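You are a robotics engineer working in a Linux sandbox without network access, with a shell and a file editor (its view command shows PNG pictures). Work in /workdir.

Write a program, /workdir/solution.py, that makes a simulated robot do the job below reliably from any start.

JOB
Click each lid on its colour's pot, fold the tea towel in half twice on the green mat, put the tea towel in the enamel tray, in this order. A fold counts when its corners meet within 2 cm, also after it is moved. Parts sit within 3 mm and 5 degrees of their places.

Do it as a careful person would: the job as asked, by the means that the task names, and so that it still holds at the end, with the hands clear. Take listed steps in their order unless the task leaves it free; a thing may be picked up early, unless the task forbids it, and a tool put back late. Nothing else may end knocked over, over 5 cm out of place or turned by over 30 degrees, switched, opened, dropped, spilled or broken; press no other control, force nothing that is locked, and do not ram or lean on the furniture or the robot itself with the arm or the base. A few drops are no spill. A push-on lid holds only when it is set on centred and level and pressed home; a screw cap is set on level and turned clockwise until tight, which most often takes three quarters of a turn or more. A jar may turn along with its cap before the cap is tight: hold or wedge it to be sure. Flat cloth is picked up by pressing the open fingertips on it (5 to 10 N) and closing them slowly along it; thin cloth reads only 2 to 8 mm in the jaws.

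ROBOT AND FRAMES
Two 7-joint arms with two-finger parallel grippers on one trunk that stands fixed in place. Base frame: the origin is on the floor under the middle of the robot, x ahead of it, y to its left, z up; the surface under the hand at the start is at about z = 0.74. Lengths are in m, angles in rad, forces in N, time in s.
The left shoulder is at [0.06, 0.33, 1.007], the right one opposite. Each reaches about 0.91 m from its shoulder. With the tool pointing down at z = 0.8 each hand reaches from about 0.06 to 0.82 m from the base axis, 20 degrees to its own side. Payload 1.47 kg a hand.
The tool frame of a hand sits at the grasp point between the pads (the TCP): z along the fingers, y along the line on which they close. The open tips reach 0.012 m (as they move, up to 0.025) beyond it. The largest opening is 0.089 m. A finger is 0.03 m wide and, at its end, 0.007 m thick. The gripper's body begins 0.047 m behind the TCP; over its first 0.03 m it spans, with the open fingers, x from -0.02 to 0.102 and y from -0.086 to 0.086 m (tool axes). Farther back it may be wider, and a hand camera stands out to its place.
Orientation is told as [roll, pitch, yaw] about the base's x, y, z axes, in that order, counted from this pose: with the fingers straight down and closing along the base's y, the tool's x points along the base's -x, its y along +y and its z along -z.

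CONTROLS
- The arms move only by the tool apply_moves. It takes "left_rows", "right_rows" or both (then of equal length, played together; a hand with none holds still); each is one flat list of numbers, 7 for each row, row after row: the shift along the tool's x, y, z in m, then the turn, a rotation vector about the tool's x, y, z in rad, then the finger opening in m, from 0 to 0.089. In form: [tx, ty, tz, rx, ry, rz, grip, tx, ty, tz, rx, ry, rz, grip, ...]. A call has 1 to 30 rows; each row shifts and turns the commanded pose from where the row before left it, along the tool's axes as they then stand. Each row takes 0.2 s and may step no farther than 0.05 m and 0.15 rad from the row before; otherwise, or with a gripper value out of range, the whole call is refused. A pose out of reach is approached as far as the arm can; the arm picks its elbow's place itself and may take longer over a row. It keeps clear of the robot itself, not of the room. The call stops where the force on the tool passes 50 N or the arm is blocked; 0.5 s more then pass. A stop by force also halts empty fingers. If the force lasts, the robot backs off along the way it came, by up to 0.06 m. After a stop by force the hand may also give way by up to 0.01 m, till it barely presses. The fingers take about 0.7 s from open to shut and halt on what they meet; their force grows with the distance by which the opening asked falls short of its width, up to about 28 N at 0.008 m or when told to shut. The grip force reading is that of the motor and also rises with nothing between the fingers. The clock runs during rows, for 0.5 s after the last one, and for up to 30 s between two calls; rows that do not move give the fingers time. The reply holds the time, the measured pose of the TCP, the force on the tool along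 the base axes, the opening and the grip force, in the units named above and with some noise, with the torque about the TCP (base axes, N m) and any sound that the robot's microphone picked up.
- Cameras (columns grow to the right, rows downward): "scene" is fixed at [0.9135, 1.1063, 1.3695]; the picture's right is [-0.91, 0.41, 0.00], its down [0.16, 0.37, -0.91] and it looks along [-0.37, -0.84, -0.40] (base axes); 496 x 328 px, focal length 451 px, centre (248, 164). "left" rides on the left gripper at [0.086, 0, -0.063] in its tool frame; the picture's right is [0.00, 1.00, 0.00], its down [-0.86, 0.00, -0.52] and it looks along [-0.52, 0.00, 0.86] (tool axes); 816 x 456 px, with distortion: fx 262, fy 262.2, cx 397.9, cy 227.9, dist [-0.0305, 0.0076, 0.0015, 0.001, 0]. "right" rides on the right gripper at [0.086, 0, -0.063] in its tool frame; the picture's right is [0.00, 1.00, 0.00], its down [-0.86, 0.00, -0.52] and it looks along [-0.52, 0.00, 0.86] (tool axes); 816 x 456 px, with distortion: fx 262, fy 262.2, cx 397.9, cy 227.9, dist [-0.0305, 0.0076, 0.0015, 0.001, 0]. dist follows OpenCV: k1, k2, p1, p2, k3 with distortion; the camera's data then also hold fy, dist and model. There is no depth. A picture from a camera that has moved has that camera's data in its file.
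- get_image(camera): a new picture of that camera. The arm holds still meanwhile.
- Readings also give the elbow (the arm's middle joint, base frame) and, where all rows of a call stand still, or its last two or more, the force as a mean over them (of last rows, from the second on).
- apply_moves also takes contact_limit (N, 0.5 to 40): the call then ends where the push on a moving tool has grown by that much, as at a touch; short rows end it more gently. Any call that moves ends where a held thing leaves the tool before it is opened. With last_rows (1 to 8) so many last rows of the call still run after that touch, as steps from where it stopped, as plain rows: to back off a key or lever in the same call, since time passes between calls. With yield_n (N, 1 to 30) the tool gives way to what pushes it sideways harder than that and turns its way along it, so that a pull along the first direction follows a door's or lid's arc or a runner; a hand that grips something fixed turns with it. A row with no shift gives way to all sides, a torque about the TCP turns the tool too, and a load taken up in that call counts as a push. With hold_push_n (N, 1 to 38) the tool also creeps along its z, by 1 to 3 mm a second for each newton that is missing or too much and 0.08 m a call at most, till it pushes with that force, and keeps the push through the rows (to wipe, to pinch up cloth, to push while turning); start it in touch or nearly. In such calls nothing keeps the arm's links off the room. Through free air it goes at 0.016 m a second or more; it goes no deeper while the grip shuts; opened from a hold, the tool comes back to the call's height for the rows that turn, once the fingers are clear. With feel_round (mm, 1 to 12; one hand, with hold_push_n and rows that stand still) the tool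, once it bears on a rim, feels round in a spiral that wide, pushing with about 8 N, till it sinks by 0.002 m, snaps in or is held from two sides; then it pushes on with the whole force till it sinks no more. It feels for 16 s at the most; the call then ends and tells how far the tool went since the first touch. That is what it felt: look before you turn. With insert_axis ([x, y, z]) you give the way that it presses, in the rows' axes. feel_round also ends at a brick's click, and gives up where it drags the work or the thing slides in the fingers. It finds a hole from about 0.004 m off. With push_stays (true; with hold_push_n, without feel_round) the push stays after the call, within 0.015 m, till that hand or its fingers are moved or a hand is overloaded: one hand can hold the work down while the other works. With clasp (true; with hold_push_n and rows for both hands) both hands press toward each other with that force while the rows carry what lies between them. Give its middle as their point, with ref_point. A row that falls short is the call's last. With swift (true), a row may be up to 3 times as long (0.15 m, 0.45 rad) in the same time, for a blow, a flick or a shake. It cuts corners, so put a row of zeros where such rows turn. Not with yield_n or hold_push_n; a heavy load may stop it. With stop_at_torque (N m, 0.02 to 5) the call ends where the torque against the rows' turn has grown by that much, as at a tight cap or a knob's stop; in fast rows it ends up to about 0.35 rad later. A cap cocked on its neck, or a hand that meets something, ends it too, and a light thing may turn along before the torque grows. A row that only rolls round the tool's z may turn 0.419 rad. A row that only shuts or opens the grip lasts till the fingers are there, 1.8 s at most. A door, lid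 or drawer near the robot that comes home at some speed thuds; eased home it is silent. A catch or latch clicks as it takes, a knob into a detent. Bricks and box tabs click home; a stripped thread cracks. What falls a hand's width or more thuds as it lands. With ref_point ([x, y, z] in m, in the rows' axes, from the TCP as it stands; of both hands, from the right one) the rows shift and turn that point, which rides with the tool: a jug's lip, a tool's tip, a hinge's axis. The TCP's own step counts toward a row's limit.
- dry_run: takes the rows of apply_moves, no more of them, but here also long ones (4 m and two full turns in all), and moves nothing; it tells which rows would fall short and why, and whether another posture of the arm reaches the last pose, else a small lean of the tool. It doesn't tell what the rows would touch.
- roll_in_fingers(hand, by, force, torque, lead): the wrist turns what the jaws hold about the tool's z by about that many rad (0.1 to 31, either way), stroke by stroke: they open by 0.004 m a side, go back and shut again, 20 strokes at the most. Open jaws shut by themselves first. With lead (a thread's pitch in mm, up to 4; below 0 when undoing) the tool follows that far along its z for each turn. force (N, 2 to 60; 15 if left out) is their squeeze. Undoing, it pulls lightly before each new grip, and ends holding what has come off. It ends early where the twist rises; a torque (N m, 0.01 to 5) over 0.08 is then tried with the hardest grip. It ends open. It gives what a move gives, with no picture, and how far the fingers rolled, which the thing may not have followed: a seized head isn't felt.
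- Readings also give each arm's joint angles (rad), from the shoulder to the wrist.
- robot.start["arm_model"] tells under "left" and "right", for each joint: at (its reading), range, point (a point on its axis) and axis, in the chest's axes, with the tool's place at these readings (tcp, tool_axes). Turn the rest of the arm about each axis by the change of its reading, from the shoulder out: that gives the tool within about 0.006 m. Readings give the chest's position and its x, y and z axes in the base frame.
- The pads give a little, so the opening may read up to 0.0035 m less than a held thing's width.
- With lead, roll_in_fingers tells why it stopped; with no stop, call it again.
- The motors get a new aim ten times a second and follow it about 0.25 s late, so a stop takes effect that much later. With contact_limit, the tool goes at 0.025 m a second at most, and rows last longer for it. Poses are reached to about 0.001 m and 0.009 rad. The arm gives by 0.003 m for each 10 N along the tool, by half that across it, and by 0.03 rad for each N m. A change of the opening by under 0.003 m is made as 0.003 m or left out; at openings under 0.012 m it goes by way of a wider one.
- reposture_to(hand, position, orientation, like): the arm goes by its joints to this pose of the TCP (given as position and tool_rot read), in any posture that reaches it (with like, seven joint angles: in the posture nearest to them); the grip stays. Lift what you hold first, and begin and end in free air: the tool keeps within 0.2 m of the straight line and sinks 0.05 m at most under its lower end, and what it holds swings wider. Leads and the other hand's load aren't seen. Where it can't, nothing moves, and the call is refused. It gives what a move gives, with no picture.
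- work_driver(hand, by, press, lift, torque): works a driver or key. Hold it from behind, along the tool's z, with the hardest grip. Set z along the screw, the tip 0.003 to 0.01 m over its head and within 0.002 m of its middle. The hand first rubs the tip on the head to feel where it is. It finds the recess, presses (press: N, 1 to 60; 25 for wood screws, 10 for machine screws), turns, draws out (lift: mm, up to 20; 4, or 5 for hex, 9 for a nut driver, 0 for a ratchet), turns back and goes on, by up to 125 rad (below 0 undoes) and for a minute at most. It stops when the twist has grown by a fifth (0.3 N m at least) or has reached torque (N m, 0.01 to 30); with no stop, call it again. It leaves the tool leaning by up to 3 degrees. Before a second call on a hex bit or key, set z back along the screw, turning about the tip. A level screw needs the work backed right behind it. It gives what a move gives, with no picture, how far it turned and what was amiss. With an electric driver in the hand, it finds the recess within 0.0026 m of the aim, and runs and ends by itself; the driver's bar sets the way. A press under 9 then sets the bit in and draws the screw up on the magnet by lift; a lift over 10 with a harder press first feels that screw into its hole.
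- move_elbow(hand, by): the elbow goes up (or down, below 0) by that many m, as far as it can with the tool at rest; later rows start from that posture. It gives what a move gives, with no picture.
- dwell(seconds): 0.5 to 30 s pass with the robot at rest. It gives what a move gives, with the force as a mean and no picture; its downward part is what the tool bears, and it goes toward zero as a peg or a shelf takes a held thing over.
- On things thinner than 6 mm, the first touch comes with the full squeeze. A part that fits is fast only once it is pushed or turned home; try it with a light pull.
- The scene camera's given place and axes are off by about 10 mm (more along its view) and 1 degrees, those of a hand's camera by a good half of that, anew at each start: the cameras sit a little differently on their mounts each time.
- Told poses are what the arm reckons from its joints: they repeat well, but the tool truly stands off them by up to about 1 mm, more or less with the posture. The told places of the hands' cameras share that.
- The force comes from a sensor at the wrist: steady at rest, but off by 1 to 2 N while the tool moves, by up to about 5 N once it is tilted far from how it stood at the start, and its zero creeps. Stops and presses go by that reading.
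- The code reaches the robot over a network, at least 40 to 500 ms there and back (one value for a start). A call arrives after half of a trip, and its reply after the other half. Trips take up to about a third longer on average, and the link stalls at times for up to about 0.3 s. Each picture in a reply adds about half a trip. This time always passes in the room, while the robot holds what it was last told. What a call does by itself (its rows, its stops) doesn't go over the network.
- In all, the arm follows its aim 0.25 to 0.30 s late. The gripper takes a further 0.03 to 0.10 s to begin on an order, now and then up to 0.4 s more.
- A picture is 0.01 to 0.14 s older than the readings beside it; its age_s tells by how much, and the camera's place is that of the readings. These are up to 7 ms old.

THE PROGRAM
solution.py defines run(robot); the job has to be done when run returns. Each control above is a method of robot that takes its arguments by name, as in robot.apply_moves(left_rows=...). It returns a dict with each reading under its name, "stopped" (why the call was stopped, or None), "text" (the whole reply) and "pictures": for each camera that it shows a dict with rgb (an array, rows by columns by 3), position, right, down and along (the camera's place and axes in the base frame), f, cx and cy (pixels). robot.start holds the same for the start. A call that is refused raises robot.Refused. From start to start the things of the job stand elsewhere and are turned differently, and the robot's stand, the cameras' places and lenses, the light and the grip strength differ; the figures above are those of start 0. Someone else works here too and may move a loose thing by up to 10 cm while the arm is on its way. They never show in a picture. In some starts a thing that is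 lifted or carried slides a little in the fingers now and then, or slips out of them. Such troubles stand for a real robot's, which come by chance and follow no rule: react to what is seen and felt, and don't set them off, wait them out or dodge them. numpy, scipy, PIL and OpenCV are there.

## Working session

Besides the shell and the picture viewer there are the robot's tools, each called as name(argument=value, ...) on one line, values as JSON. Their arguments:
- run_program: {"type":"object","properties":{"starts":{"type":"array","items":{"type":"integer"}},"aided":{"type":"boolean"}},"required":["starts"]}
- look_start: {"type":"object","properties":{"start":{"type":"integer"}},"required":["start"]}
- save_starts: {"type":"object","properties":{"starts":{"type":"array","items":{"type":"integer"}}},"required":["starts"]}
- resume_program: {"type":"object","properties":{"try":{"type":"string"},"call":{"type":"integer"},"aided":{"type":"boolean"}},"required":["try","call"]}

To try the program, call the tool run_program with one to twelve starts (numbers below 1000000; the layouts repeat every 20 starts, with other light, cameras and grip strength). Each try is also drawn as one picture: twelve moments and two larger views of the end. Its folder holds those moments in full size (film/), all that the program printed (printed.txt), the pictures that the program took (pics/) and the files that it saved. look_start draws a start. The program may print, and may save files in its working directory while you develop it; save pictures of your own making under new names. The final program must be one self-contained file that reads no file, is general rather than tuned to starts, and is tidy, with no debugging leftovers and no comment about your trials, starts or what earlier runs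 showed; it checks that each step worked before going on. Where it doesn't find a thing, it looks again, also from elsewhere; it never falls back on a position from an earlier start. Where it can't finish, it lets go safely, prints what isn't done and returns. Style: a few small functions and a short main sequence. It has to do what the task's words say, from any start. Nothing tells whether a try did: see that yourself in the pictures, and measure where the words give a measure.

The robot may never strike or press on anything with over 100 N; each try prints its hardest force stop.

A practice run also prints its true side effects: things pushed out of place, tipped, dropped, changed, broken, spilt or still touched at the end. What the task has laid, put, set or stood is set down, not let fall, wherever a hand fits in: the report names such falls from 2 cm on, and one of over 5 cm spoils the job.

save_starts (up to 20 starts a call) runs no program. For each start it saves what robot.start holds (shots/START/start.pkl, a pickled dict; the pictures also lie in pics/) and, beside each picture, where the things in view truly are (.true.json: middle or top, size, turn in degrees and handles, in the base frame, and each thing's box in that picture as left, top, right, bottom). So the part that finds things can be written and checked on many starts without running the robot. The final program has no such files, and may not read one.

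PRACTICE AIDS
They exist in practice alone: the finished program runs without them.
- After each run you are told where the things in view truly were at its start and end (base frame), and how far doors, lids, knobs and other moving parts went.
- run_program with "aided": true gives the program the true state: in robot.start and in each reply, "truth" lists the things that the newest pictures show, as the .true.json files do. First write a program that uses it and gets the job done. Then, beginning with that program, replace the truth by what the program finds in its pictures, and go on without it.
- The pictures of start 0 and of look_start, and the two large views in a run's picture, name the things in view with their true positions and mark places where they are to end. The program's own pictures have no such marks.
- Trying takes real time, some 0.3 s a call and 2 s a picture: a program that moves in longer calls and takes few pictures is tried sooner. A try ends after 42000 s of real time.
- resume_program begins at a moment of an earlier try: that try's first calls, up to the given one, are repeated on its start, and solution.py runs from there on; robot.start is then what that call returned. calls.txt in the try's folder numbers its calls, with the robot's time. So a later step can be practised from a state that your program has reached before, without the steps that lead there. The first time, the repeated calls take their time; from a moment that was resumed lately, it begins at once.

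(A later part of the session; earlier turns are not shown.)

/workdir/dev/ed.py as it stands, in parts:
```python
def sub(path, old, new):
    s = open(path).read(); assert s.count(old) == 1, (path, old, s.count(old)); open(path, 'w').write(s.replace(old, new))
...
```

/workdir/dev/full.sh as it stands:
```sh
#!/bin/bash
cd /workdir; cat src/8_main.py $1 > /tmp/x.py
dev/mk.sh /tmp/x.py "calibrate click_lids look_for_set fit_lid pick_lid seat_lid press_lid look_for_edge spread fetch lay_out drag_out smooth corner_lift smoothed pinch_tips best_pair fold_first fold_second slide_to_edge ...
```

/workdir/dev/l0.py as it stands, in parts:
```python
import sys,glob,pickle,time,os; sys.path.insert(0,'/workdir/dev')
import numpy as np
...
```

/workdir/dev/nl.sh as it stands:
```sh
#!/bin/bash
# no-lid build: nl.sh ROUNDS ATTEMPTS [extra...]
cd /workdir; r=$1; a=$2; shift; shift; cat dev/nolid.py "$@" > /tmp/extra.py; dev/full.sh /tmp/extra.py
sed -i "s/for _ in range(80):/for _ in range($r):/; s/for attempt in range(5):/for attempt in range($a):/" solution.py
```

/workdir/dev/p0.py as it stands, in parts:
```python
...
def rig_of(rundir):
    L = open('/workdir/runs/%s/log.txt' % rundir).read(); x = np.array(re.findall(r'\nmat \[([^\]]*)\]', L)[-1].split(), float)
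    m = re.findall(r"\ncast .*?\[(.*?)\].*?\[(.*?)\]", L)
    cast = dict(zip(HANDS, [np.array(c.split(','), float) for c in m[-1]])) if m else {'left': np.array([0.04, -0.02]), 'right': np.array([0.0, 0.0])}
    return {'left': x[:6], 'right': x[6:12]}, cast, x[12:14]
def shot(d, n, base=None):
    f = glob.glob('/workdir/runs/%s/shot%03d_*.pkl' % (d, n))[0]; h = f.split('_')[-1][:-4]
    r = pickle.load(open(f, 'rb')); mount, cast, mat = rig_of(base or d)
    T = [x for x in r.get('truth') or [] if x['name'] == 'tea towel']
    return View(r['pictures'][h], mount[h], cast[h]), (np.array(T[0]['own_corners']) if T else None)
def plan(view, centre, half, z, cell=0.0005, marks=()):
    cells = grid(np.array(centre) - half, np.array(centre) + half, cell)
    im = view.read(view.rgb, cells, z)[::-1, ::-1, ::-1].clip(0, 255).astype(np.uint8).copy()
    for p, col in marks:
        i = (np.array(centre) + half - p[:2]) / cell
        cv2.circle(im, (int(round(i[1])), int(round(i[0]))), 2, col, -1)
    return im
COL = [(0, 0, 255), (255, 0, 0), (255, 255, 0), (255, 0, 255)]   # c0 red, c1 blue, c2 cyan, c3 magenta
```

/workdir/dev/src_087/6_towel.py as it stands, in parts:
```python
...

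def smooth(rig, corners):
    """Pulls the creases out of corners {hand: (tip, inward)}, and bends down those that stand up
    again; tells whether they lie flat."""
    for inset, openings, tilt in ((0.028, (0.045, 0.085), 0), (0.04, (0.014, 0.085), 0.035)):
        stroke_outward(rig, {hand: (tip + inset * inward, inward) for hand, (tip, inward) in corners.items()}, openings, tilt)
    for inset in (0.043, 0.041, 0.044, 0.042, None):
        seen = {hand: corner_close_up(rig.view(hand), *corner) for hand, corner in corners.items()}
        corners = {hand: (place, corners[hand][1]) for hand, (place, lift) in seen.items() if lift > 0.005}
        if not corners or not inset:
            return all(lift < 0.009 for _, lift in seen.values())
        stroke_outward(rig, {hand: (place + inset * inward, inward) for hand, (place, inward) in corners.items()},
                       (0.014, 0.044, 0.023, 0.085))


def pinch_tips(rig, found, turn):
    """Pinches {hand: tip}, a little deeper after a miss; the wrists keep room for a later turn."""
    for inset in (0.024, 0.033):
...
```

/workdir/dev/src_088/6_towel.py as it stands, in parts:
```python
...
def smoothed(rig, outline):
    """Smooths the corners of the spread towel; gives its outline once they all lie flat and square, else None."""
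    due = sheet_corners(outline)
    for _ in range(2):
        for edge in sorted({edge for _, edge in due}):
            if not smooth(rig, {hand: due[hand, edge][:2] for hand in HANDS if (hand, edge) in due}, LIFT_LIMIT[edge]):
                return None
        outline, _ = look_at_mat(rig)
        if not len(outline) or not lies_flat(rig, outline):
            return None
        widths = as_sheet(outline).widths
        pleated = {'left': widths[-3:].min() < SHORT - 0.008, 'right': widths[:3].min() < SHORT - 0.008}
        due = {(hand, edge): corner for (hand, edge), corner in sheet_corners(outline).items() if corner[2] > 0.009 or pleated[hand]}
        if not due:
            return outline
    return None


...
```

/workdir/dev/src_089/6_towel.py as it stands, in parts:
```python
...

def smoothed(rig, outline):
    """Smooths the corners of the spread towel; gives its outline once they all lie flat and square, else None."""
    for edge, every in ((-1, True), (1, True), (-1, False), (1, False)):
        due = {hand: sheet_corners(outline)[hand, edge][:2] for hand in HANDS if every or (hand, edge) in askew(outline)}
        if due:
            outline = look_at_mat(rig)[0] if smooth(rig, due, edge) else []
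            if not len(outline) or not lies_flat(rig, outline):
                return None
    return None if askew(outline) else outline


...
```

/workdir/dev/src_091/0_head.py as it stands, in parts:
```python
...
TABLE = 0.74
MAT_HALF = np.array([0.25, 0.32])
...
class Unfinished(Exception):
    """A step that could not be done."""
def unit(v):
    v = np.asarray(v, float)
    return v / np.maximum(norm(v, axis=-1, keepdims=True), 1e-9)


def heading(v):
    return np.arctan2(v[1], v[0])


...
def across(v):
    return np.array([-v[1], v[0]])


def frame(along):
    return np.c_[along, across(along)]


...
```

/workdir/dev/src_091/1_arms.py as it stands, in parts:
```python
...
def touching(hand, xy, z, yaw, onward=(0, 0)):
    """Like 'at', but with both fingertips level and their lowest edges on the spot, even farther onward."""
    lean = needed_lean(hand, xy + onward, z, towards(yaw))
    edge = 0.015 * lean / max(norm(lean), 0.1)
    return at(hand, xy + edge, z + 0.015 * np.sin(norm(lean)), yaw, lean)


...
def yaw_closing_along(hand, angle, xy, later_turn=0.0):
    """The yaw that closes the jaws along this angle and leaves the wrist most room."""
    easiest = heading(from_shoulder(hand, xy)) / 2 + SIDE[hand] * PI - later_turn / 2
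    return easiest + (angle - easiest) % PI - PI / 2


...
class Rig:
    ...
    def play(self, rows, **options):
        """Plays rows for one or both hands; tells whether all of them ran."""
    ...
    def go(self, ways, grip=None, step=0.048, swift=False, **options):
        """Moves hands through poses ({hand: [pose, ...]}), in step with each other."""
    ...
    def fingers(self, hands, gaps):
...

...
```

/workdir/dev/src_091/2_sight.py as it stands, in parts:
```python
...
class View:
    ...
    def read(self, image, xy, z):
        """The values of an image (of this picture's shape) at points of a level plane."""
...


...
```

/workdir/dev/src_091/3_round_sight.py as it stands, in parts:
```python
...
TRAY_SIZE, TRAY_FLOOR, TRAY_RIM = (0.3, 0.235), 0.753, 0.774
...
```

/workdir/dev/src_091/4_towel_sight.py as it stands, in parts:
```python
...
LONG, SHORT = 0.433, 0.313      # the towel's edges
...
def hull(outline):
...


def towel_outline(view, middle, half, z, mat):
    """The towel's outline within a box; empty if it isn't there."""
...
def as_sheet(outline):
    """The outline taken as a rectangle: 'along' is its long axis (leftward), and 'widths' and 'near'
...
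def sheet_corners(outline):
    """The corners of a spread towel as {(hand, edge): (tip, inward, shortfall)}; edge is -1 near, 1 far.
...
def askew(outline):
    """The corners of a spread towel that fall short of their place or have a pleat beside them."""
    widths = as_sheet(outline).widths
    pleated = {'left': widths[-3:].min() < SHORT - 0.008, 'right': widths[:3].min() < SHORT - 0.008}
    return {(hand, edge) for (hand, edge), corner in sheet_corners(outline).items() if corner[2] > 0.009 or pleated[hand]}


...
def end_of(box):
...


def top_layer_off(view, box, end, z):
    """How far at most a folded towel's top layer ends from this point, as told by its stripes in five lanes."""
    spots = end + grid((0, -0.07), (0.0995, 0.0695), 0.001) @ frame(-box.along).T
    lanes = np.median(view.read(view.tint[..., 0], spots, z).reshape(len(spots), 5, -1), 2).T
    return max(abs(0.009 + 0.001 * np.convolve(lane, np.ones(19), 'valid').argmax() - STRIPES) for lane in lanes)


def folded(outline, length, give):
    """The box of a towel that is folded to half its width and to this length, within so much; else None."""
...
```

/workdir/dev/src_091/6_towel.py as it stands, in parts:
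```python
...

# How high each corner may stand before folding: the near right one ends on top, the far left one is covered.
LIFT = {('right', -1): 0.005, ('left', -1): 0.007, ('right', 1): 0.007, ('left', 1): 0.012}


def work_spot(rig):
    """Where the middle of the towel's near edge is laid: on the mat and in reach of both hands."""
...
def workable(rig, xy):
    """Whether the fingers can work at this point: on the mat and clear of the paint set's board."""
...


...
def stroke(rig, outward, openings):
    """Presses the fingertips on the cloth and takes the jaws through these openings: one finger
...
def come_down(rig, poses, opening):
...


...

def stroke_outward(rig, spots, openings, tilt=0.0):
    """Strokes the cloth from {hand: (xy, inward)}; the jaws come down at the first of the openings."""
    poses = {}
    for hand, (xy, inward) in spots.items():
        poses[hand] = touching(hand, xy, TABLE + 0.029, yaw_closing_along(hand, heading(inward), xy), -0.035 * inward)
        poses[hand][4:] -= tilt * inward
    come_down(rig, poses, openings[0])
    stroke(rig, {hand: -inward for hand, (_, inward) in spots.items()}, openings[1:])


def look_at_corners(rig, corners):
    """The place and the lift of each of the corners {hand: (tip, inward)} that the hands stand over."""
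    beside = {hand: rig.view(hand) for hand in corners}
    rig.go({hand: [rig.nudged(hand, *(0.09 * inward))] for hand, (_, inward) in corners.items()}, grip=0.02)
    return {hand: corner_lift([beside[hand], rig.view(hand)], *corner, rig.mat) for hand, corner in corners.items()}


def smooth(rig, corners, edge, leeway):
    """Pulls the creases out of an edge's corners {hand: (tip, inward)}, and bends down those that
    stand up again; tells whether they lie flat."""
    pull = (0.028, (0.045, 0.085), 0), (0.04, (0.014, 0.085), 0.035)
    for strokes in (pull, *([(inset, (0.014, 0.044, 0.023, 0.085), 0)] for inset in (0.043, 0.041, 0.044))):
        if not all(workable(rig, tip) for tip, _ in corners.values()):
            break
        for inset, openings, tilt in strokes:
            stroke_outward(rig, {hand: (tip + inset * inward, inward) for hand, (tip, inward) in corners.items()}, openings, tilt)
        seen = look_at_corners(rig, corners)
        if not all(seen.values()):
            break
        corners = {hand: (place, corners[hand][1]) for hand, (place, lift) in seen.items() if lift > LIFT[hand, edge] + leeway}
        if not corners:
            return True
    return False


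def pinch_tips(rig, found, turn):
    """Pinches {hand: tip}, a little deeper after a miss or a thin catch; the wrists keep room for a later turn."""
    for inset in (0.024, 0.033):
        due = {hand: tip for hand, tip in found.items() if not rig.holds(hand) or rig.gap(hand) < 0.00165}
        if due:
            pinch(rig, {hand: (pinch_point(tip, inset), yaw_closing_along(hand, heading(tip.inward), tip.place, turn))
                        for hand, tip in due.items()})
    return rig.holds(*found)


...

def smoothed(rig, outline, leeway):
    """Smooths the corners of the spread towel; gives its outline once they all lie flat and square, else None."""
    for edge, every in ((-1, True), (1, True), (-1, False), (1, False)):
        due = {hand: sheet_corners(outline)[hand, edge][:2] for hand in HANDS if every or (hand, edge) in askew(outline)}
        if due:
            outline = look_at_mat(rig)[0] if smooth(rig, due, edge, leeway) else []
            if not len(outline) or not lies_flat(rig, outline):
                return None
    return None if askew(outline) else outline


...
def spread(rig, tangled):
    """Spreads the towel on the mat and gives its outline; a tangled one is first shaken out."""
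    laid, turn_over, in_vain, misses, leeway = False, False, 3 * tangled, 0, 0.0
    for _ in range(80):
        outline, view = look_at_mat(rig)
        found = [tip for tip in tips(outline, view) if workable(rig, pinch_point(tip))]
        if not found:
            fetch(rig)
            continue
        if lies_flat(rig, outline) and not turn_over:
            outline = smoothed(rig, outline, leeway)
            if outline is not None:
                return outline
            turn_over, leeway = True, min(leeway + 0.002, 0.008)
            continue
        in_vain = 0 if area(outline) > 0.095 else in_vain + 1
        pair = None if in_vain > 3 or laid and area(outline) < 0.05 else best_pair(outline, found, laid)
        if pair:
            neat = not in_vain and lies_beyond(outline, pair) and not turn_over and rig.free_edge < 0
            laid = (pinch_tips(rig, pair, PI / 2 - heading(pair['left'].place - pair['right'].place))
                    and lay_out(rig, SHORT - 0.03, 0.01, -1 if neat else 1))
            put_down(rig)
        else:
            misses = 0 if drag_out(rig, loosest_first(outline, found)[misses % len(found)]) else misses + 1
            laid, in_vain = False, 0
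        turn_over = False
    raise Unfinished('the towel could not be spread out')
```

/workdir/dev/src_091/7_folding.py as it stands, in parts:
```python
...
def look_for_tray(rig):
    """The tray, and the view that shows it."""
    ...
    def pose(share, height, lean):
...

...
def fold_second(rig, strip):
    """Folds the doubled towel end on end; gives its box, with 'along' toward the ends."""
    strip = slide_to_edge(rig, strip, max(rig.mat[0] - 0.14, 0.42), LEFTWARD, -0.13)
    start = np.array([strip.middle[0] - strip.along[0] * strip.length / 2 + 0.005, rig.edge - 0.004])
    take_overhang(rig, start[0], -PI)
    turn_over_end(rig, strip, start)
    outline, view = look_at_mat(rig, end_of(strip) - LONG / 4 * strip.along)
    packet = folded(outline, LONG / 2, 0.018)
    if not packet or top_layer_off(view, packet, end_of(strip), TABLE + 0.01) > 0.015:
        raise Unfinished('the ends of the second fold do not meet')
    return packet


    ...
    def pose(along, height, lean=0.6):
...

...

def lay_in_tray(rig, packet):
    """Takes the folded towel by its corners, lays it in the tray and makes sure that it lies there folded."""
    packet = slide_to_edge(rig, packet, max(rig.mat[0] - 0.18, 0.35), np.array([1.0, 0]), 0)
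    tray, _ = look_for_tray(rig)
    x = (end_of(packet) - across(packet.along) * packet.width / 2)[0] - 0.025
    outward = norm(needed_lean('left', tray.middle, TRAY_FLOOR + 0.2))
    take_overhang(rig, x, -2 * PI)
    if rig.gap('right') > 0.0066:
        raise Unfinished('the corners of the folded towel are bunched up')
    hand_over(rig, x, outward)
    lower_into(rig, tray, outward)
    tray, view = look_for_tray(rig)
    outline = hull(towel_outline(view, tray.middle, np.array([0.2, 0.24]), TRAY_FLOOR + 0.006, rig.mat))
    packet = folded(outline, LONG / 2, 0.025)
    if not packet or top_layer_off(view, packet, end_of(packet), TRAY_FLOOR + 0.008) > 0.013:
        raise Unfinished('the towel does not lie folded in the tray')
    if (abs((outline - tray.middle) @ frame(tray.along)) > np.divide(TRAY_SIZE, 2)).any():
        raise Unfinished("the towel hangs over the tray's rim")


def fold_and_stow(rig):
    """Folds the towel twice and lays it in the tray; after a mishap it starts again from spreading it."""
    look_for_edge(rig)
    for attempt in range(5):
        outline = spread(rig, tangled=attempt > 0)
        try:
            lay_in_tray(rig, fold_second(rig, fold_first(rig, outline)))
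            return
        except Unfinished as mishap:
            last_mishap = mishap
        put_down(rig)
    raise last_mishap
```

View /workdir/runs/096_start253/film.png

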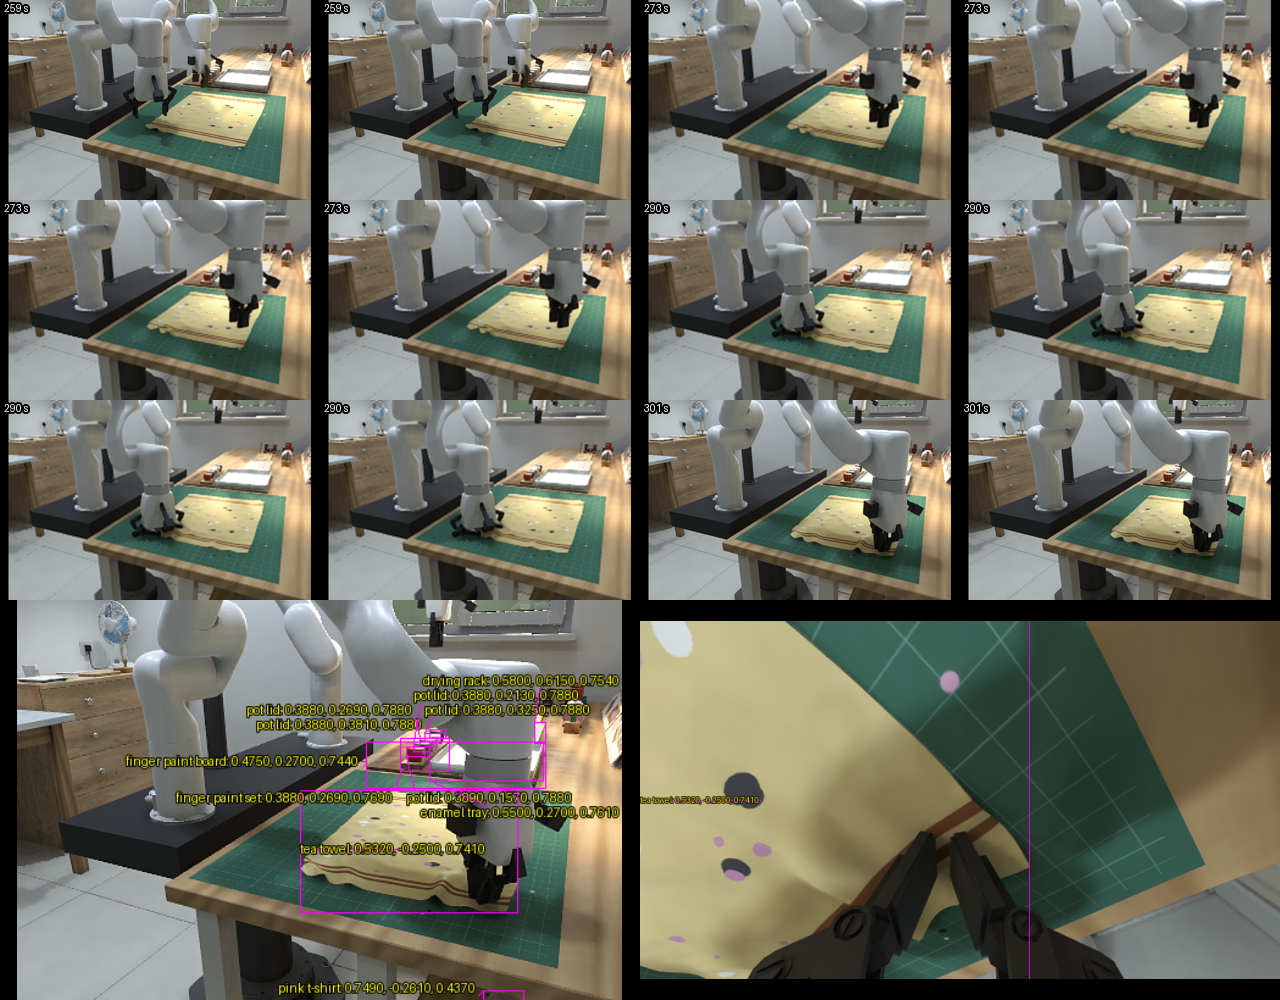

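```bash
cd /workdir; for r in 096_start253 097_start253 095_start253 094_start253 093_start260 092_start260; do echo $r; grep "hold_push" runs/$r/log.txt | cut -c1-150; done; ls runs/096_start253/film
```

```text
096_start253
  #5 t=269.7 real 13 r [0.3787, -0.3979, 0.7209] [-0.0, 0.02, 2.34] F[-4.5, 7.5, 43.6] gap 0.0915 2.5 Q[[-0.3,-0.5,-0.1],[-0.2,0.2,0.0]] {'hold_push_n
  #10 t=279.3 real 11 r [0.6489, -0.4113, 0.7209] [-0.0, 0.02, -2.38] F[-2.8, 2.9, 33.8] gap 0.0915 2.5 Q[[-0.3,-0.5,-0.1],[-0.3,0.8,0.2]] {'hold_push
  #15 t=289.9 real 12 r [0.4046, -0.422, 0.7209] [-0.0, 0.01, 2.38] F[-3.5, 5.9, 37.5] gap 0.0915 2.3 Q[[-0.3,-0.5,-0.1],[-0.2,0.2,-0.0]] {'hold_push_
  #20 t=298.7 real 11 r [0.6627, -0.4309, 0.7209] [-0.0, 0.01, -2.37] F[-0.2, -2.6, 30.2] gap 0.0915 2.5 Q[[-0.3,-0.5,-0.1],[-0.3,0.8,0.1]] {'hold_pus
097_start253
  #5 t=270.1 real 12 r [0.3757, -0.402, 0.763] [-0.01, 0.01, 2.34] F[-3.6, 3.2, 37.7] gap 0.0260 11.8 Q[[-0.3,-0.5,-0.1],[-0.3,-0.0,0.1]] {'hold_push_
  #10 t=279.4 real 11 r [0.6588, -0.4099, 0.7616] [0.04, 0.01, -2.38] F[-3.9, -0.8, 38.1] gap 0.0269 13.4 Q[[-0.3,-0.5,-0.1],[-0.2,0.7,0.1]] {'hold_pu
  #15 t=287.4 real 11 r [0.6625, -0.4127, 0.7666] [0.02, 0.01, -2.36] F[-9.0, 1.2, 37.1] gap 0.0212 4.3 Q[[-0.3,-0.5,-0.1],[-0.3,0.7,0.2]] {'hold_push
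095_start253
  #5 t=270.0 real 10 r [0.3692, -0.4038, 0.7665] [-0.0, 0.0, -2.38] F[-8.7, 1.0, 37.2] gap 0.0152 3.0 Q[[-0.3,-0.5,-0.1],[-0.1,-0.0,-0.1]] {'hold_push
  #10 t=278.9 real 10 r [0.6552, -0.4102, 0.7666] [-0.0, 0.01, 2.33] F[-9.2, 1.8, 36.9] gap 0.0147 2.0 Q[[-0.3,-0.5,-0.1],[-0.0,0.7,-0.1]] {'hold_push
  #15 t=287.5 real 10 r [0.3699, -0.4036, 0.7665] [-0.0, 0.0, -2.39] F[-9.4, 1.4, 37.0] gap 0.0152 2.4 Q[[-0.3,-0.5,-0.1],[-0.2,-0.0,-0.1]] {'hold_pus
  #20 t=297.7 real 9 r [0.6588, -0.4093, 0.7668] [-0.01, 0.0, 2.33] F[-9.1, 1.8, 37.4] gap 0.0147 1.9 Q[[-0.3,-0.5,-0.1],[-0.1,0.7,-0.1]] {'hold_push_
094_start253
  #5 t=271.8 real 13 r [0.3696, -0.4024, 0.7665] [0.01, 0.0, 2.33] F[-5.4, 2.8, 24.8] gap 0.0212 2.4 Q[[-0.3,-0.5,-0.1],[-0.3,-0.0,0.0]] {'hold_push_n
  #10 t=282.2 real 17 r [0.3755, -0.4019, 0.763] [-0.02, 0.02, 2.34] F[-2.2, 4.4, 36.0] gap 0.0260 11.4 Q[[-0.3,-0.5,-0.1],[-0.3,-0.0,0.0]] {'hold_pus
  #15 t=293.1 real 15 r [0.3847, -0.3973, 0.7657] [-0.0, 0.01, 2.35] F[-6.4, -0.2, 36.1] gap 0.0163 3.6 Q[[-0.3,-0.5,-0.1],[-0.3,0.0,0.0]] {'hold_push
  #20 t=303.5 real 15 r [0.3716, -0.4124, 0.7659] [0.0, 0.01, 2.36] F[-6.6, 2.6, 34.9] gap 0.0156 3.0 Q[[-0.3,-0.5,-0.1],[-0.3,-0.0,0.0]] {'hold_push_
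  #25 t=314.6 real 14 r [0.6536, -0.4059, 0.7666] [0.0, 0.01, -2.37] F[-9.1, 0.5, 34.7] gap 0.0145 1.9 Q[[-0.3,-0.5,-0.1],[-0.2,0.7,0.1]] {'hold_push_
093_start260
  #11 t=711.5 real 13 l [0.4892, 0.3595, 0.7823] [0.01, 0.01, -2.36] F[-0.5, -0.7, 10.8] gap 0.0175 1.1 Q[[-0.3,0.2,0.2],[0.6,-0.8,-0.7]] {'hold_push_
  #16 t=719.1 real 10 l [0.4928, 0.3599, 0.7793] [0.01, 0.01, -2.36] F[-1.4, 0.3, 23.2] gap 0.0230 4.4 Q[[-0.2,0.2,0.2],[0.6,-0.8,-0.7]] {'hold_push_n
  #21 t=729.7 real 50 l [0.4932, 0.359, 0.7807] [0.01, 0.02, -2.36] F[-2.7, -0.4, 24.9] gap 0.0222 3.7 Q[[-0.2,0.2,0.2],[0.6,-0.8,-0.7]] {'hold_push_n
  #28 t=747.5 real 21 l [0.5009, 0.351, 0.7819] [0.01, 0.01, -2.35] F[-2.5, 0.7, 23.2] gap 0.0211 1.2 Q[[-0.2,0.2,0.1],[0.6,-0.8,-0.7]] {'hold_push_n'
  #33 t=754.3 real 16 l [0.4894, 0.364, 0.7774] [0.01, 0.02, -2.36] F[-2.4, 0.6, 26.2] gap 0.0242 5.5 Q[[-0.2,0.2,0.1],[0.6,-0.8,-0.7]] {'hold_push_n'
  #38 t=762.9 real 26 l [0.4968, 0.3586, 0.7784] [0.02, 0.03, -2.36] F[-2.2, -0.9, 35.0] gap 0.0246 9.8 Q[[-0.2,0.2,0.1],[0.6,-0.8,-0.7]] {'hold_push_
092_start260
  #19 t=718.0 real 21 l [0.4852, 0.3629, 0.776] [-0.03, 0.0, -2.36] F[0.8, -0.5, 4.8] gap 0.0714 1.6 Q[[-0.5,0.2,0.4],[0.6,-0.8,-0.7]] {'hold_push_n':
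  #25 t=730.8 real 32 l [0.4934, 0.3598, 0.7808] [0.01, 0.02, -2.35] F[-1.1, 0.2, 23.6] gap 0.0218 2.6 Q[[-0.5,0.2,0.4],[0.6,-0.8,-0.7]] {'hold_push_n
  #32 t=741.9 real 30 l [0.4858, 0.3618, 0.7751] [0.01, 0.01, -2.36] F[0.8, -0.6, 5.5] gap 0.0710 1.5 Q[[-0.4,0.2,0.4],[0.6,-0.8,-0.7]] {'hold_push_n'
  #38 t=752.0 real 28 l [0.4803, 0.3666, 0.7753] [0.0, 0.0, -2.36] F[0.8, -0.9, 5.7] gap 0.0706 0.9 Q[[-0.4,0.2,0.3],[0.6,-0.8,-0.7]] {'hold_push_n': 
00_259s.png
01_259s.png
02_273s.png
03_273s.png
04_273s.png
05_273s.png
06_290s.png
07_290s.png
08_290s.png
09_290s.png
10_301s.png
11_301s.png
```

```bash
cd /workdir; cat dev/ed.py; cat dev/p0.py; python3 - <<'EOF'
import sys; sys.path.insert(0,'/workdir/dev')
from ed import *
f='src/6_towel.py'
s=open(f).read()
s=s.replace('''# How high each corner may stand before folding: the near right one ends on top, the far left one is covered.
LIFT = {('right', -1): 0.005, ('left', -1): 0.007, ('right', 1): 0.007, ('left', 1): 0.012}


''','')
a=s.index('def stroke_outward'); b=s.index('def look_at_corners')
s=s[:a]+'''def onto_corners(rig, corners, inset, opening, z=TABLE, tilt=0.0):
    """Brings the fingertips down so far inside the corners {hand: (tip, inward)}, the jaws along their diagonals."""
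    poses = {}
    for hand, (tip, inward) in corners.items():
        yaw = yaw_closing_along(hand, heading(inward), tip)
        poses[hand] = touching(hand, tip + inset * inward, z + 0.029, yaw, -0.035 * inward)
        poses[hand][4:] -= tilt * inward
    come_down(rig, poses, opening)


def pull_out(rig, corners):
    """Strokes the corners outward, which pulls their pleats open."""
    for inset, opening, tilt in ((0.028, 0.045, 0), (0.04, 0.014, 0.035)):
        onto_corners(rig, corners, inset, opening, tilt=tilt)
        stroke(rig, {hand: -inward for hand, (_, inward) in corners.items()}, [0.085])


def press_flat(rig, corners, z=TABLE):
    """Presses the curl out of the corners. Opened any wider, the fingers would buckle under this push."""
    onto_corners(rig, corners, 0.018, 0.02, z)
    rig.play(dict.fromkeys(corners, [[0] * 6 + [0.02]] * 22), hold_push_n=35)
    rig.go({hand: [rig.pose(hand) + [0, 0, 0.04, 0, 0, 0]] for hand in corners})
    rig.fingers(corners, [0.085])


'''+s[b:]
a=s.index('def smooth(rig'); b=s.index('def pinch_tips')
s=s[:a]+'''def smooth(rig, corners):
    """Pulls the corners {hand: (tip, inward)} out and presses those that stand up again; tells whether they lie flat."""
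    for treat, most in ((pull_out, 0.008), (press_flat, 0.01), (press_flat, 0.016)):
        if not all(workable(rig, tip) for tip, _ in corners.values()):
            break
        treat(rig, corners)
        seen = look_at_corners(rig, corners)
        if not all(seen.values()):
            break
        corners = {hand: (place, corners[hand][1]) for hand, (place, lift) in seen.items() if lift > most}
        if not corners:
            return True
    return False


'''+s[b:]
s=s.replace('def smoothed(rig, outline, leeway):','def smoothed(rig, outline):').replace('smooth(rig, due, edge, leeway)','smooth(rig, due)')
s=s.replace('laid, turn_over, in_vain, misses, leeway = False, False, 3 * tangled, 0, 0.0','laid, turn_over, in_vain, misses = False, False, 3 * tangled, 0')
s=s.replace('smoothed(rig, outline, leeway)','smoothed(rig, outline)').replace('turn_over, leeway = True, min(leeway + 0.002, 0.008)','turn_over = True')
open(f,'w').write(s)
f='src/4_towel_sight.py'
s=open(f).read()
s=s.replace('''def top_layer_off(''','''def loose_corners(packet, side):
    """The tip and the inward way of a folded towel's corners, on the near (1) or far (-1) side of its end."""
    return end_of(packet) + side * across(packet.along) * packet.width / 2, -unit(packet.along + side * across(packet.along))


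def top_layer_off(''')
open(f,'w').write(s)
f='src/7_folding.py'
s=open(f).read()
s=s.replace('''TABLE + 0.01) > 0.015:
        raise Unfinished('the ends of the second fold do not meet')
''','''TABLE + 0.01) > 0.017:
        raise Unfinished('the ends of the second fold do not meet')
    press_flat(rig, {'right': loose_corners(packet, -1)}, TABLE + 0.006)
''')
s=s.replace("x = (end_of(packet) - across(packet.along) * packet.width / 2)[0] - 0.025","x = loose_corners(packet, -1)[0][0] - 0.025")
a=s.index("    tray, view = look_for_tray(rig)\n    outline = hull"); b=s.index('def fold_and_stow')
s=s[:a]+'''    for _ in range(2):
        press_flat(rig, {'left': loose_corners(packet_in_tray(rig), 1)}, TRAY_FLOOR + 0.008)
    packet_in_tray(rig)


'''+s[b:]
s=s.replace('''def lay_in_tray(rig, packet):
    """Takes the folded towel by its corners, lays it in the tray and makes sure that it lies there folded."""''','''def packet_in_tray(rig):
    """Makes sure that the towel lies folded within the tray's rim, and gives its box."""
    tray, view = look_for_tray(rig)
    outline = hull(towel_outline(view, tray.middle, np.array([0.2, 0.24]), TRAY_FLOOR + 0.006, rig.mat))
    packet = folded(outline, LONG / 2, 0.025)
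    if not packet or top_layer_off(view, packet, end_of(packet), TRAY_FLOOR + 0.008) > 0.014:
        raise Unfinished('the towel does not lie folded in the tray')
    if (abs((outline - tray.middle) @ frame(tray.along)) > np.divide(TRAY_SIZE, 2)).any():
        raise Unfinished("the towel hangs over the tray's rim")
    return packet


def lay_in_tray(rig, packet):
    """Takes the folded towel by its corners, lays it in the tray and presses the corners flat."""''')
open(f,'w').write(s)
EOF
grep -n "stroke_outward\|leeway\|LIFT" src/*.py; cat src/[0-8]_*.py > /tmp/all.py; python3 -m pyflakes /tmp/all.py; cat dev/l0.py | head -30
```

```text
def sub(path, old, new):
    s = open(path).read(); assert s.count(old) == 1, (path, old, s.count(old)); open(path, 'w').write(s.replace(old, new))
def cut(path, start, end=None, new=''):
    s = open(path).read(); i = s.index(start); j = s.index(end, i) if end else len(s); open(path, 'w').write(s[:i] + new + s[j:])
exec(open('/workdir/dev/l0.py').read())
import re
from v import sheet
def rig_of(rundir):
    L = open('/workdir/runs/%s/log.txt' % rundir).read(); x = np.array(re.findall(r'\nmat \[([^\]]*)\]', L)[-1].split(), float)
    m = re.findall(r"\ncast .*?\[(.*?)\].*?\[(.*?)\]", L)
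    cast = dict(zip(HANDS, [np.array(c.split(','), float) for c in m[-1]])) if m else {'left': np.array([0.04, -0.02]), 'right': np.array([0.0, 0.0])}
    return {'left': x[:6], 'right': x[6:12]}, cast, x[12:14]
def shot(d, n, base=None):
    f = glob.glob('/workdir/runs/%s/shot%03d_*.pkl' % (d, n))[0]; h = f.split('_')[-1][:-4]
    r = pickle.load(open(f, 'rb')); mount, cast, mat = rig_of(base or d)
    T = [x for x in r.get('truth') or [] if x['name'] == 'tea towel']
    return View(r['pictures'][h], mount[h], cast[h]), (np.array(T[0]['own_corners']) if T else None)
def plan(view, centre, half, z, cell=0.0005, marks=()):
    cells = grid(np.array(centre) - half, np.array(centre) + half, cell)
    im = view.read(view.rgb, cells, z)[::-1, ::-1, ::-1].clip(0, 255).astype(np.uint8).copy()
    for p, col in marks:
        i = (np.array(centre) + half - p[:2]) / cell
        cv2.circle(im, (int(round(i[1])), int(round(i[0]))), 2, col, -1)
    return im
COL = [(0, 0, 255), (255, 0, 0), (255, 255, 0), (255, 0, 255)]   # c0 red, c1 blue, c2 cyan, c3 magenta
import sys,glob,pickle,time,os; sys.path.insert(0,'/workdir/dev')
import numpy as np
for f in sorted(glob.glob('/workdir/src/[0-7]_*.py')): exec(compile(open(f).read(),f,'exec'))
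np.set_printoptions(precision=2,suppress=True,linewidth=220,sign=' ')
class R0:
    def __init__(s,st): s.start=st
def load(d,n,ncal):
    s=int(d.split('start')[1]); st=pickle.load(open(f'/workdir/shots/{s}/start.pkl','rb'))
    rig=Rig(R0(st)); V=[(h,st['pictures'][h]) for h in HANDS]; TT=[]
    for f in sorted(glob.glob(f'/workdir/runs/{d}/shot*.pkl'))[:n]:
        r=pickle.load(open(f,'rb')); h=f.split('_')[-1][:-4]
        if h=='scene': continue
        V.append((h,r['pictures'][h])); TT+=r['truth']
    cf=f'/tmp/cal_{d}_{ncal}.pkl'
    if os.path.exists(cf): rig.mount,rig.cast,rig.mat=pickle.load(open(cf,'rb'))
    else:
        calibrate(rig,[(h,View(p,np.zeros(6),0)) for h,p in V[:ncal+2]]); pickle.dump((rig.mount,rig.cast,rig.mat),open(cf,'wb'))
    V=[(h,View(p,rig.mount[h],rig.cast[h])) for h,p in V]
    mat=np.array([t for t in TT if t['name']=='green mat'][0]['top'])
    L={tuple(t['centre']):t['tilt'] for t in TT if t['name']=='pot lid'}
    L=dict(zip(('pink','black','green','red','white'),sorted(L.items(),key=lambda a:a[0][1])))
    P={c:mat[:2]+[-0.115,0.49+k*0.056] for c,k in zip(('pink','black','green','red','white'),(0,2,-1,-2,1))}
    return rig,V,mat,L,P
python3.13: No module named pyflakes
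```

```bash
cd /workdir; python3 - <<'EOF'
import sys; sys.path.insert(0,'/workdir/dev')
from ed import *
f='src/6_towel.py'
sub(f,"""    rig.go({hand: [rig.pose(hand) + [0, 0, 0.04, 0, 0, 0]] for hand in corners})
    rig.fingers(corners, [0.085])
""","""    rig.go({hand: [rig.pose(hand) + [0, 0, 0.04, 0, 0, 0]] for hand in corners})
""")
sub(f,"""    beside = {hand: rig.view(hand) for hand in corners}
""","""    rig.fingers(corners, [0.085])
    beside = {hand: rig.view(hand) for hand in corners}
""")
EOF
cat > /tmp/a.py <<'EOF'
exec(open('/workdir/dev/p0.py').read())
d='091_start274'; mount,cast,mat=rig_of(d); ims=[]
for n in (116,152,199,215):
    v,C=shot(d,n); o=towel_outline(v,mat,MAT_HALF+0.1,TABLE+0.003,mat); s=as_sheet(o)
    print(n,askew(o),{k:round(1e3*c[2]) for k,c in sheet_corners(o).items()},np.round(1e3*s.widths).astype(int),round(1e3*s.length), np.round(1e3*(C-[0,0,.74])).astype(int).tolist(), v.place)
    ims.append(plan(v,o.mean(0),np.array([0.2,0.26]),TABLE+0.003,0.0008,[(c,COL[i]) for i,c in enumerate(C)]+[(p,(255,255,255)) for p in o[::6]]))
cv2.imwrite('/workdir/dev/v.png',np.vstack([np.hstack(ims[:2]),np.hstack(ims[2:])]))
EOF
python3 /tmp/a.py
```

```text
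116 {('right', 1)} {('left', -1): 6, ('left', 1): 0, ('right', -1): 0, ('right', 1): 10} [ 306  306  310  310  310  311  310  312  312  314  312  312  312  312  314  314  312  314  312  312  314] 436 [[510, -370, 1], [525, 63, 1], [837, 55, 10], [814, -371, 5]] [ 0.7  -0.17  1.25]
152 {('right', 1)} {('left', -1): 5, ('left', 1): 3, ('right', -1): 0, ('right', 1): 10} [ 308  310  310  312  312  314  314  316  316  316  316  316  316  316  316  316  318  316  315  316  314] 436 [[523, -375, 1], [522, 60, 1], [836, 63, 1], [827, -367, 5]] [ 0.7  -0.17  1.25]
199 {('right', 1)} {('left', -1): 7, ('left', 1): 1, ('right', -1): 1, ('right', 1): 10} [ 310  310  312  314  313  314  314  314  314  314  316  314  315  315  316  314  313  312  313  312  316] 436 [[820, 80, 3], [822, -348, 1], [513, -362, 1], [508, 70, 2]] [ 0.7  -0.17  1.25]
215 {('left', 1)} {('left', -1): 1, ('left', 1): 10, ('right', -1): 8, ('right', 1): -1} [ 308  311  310  312  312  314  312  312  312  313  312  311  312  311  312  312  312  308  307  308  310] 435 [[514, 54, 2], [534, -376, 1], [842, -373, 5], [825, 54, 1]] [ 0.7  -0.17  1.25]Traceback (most recent call last):
  File "/tmp/a.py", line 7, in <module>
    cv2.imwrite('/workdir/dev/v.png',np.vstack([np.hstack(ims[:2]),np.hstack(ims[2:])]))
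                                                ~~~~~~~~~^^^^^^^^^
    return _nx.concatenate(arrs, 1, dtype=dtype, casting=casting)
           ~~~~~~~~~~~~~~~^^^^^^^^^^^^^^^^^^^^^^^^^^^^^^^^^^^^^^^
ValueError: all the input array dimensions except for the concatenation axis must match exactly, but along dimension 0, the array at index 0 has size 500 and the array at index 1 has size 501
```

View /workdir/dev/v.png

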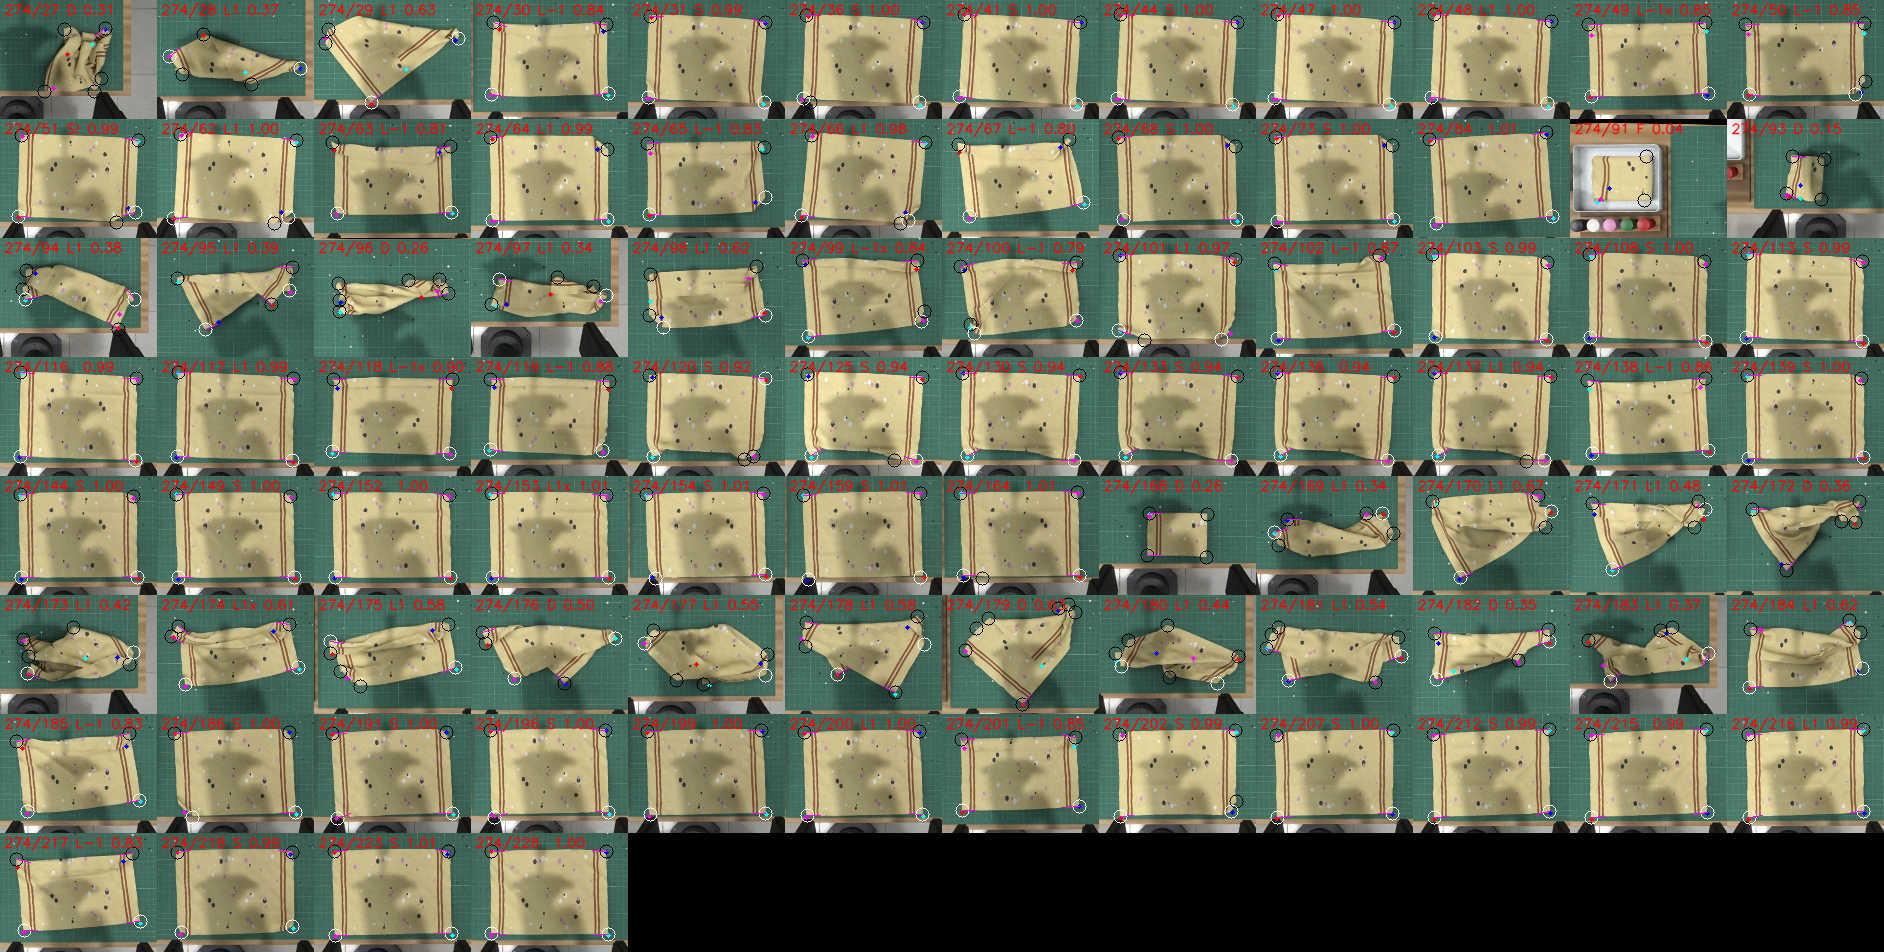

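```bash
cd /workdir; sed -i 's/if corner\[2\] > 0.009 or pleated/if corner[2] > 0.012 or pleated/' src/4_towel_sight.py; grep -n "pleated\[hand\]" src/4_*.py; sed -i 's/ smooth corner_lift/ smooth press_flat packet_in_tray corner_lift/' dev/full.sh; dev/nl.sh 22 2; grep -n "range(22)\|range(2)" solution.py; python3 - <<'EOF'
import ast,builtins
src=''.join(open(f).read() for f in sorted(__import__('glob').glob('/workdir/src/[0-8]_*.py')))
t=ast.parse(src); ns={}; exec(src,ns)
stores={n.id for n in ast.walk(t) if isinstance(n,ast.Name) and not isinstance(n.ctx,ast.Load)}|{a.arg for n in ast.walk(t) if isinstance(n,ast.arguments) for a in n.args+n.kwonlyargs+[x for x in (n.vararg,n.kwarg) if x]}|{n.name for n in ast.walk(t) if isinstance(n,(ast.FunctionDef,ast.ExceptHandler))}
loads={n.id for n in ast.walk(t) if isinstance(n,ast.Name) and isinstance(n.ctx,ast.Load)}
print('undefined',loads-stores-set(ns)-set(dir(builtins)),'unused',set(ns)-loads)
EOF
cp -r src dev/src_098
```

```text
152:    return {(hand, edge) for (hand, edge), corner in sheet_corners(outline).items() if corner[2] > 0.012 or pleated[hand]}
1080:    for _ in range(22):
1300:    for _ in range(2):
1308:    for attempt in range(2):
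undefined set() unused {'__doc__', '__builtins__'}
```

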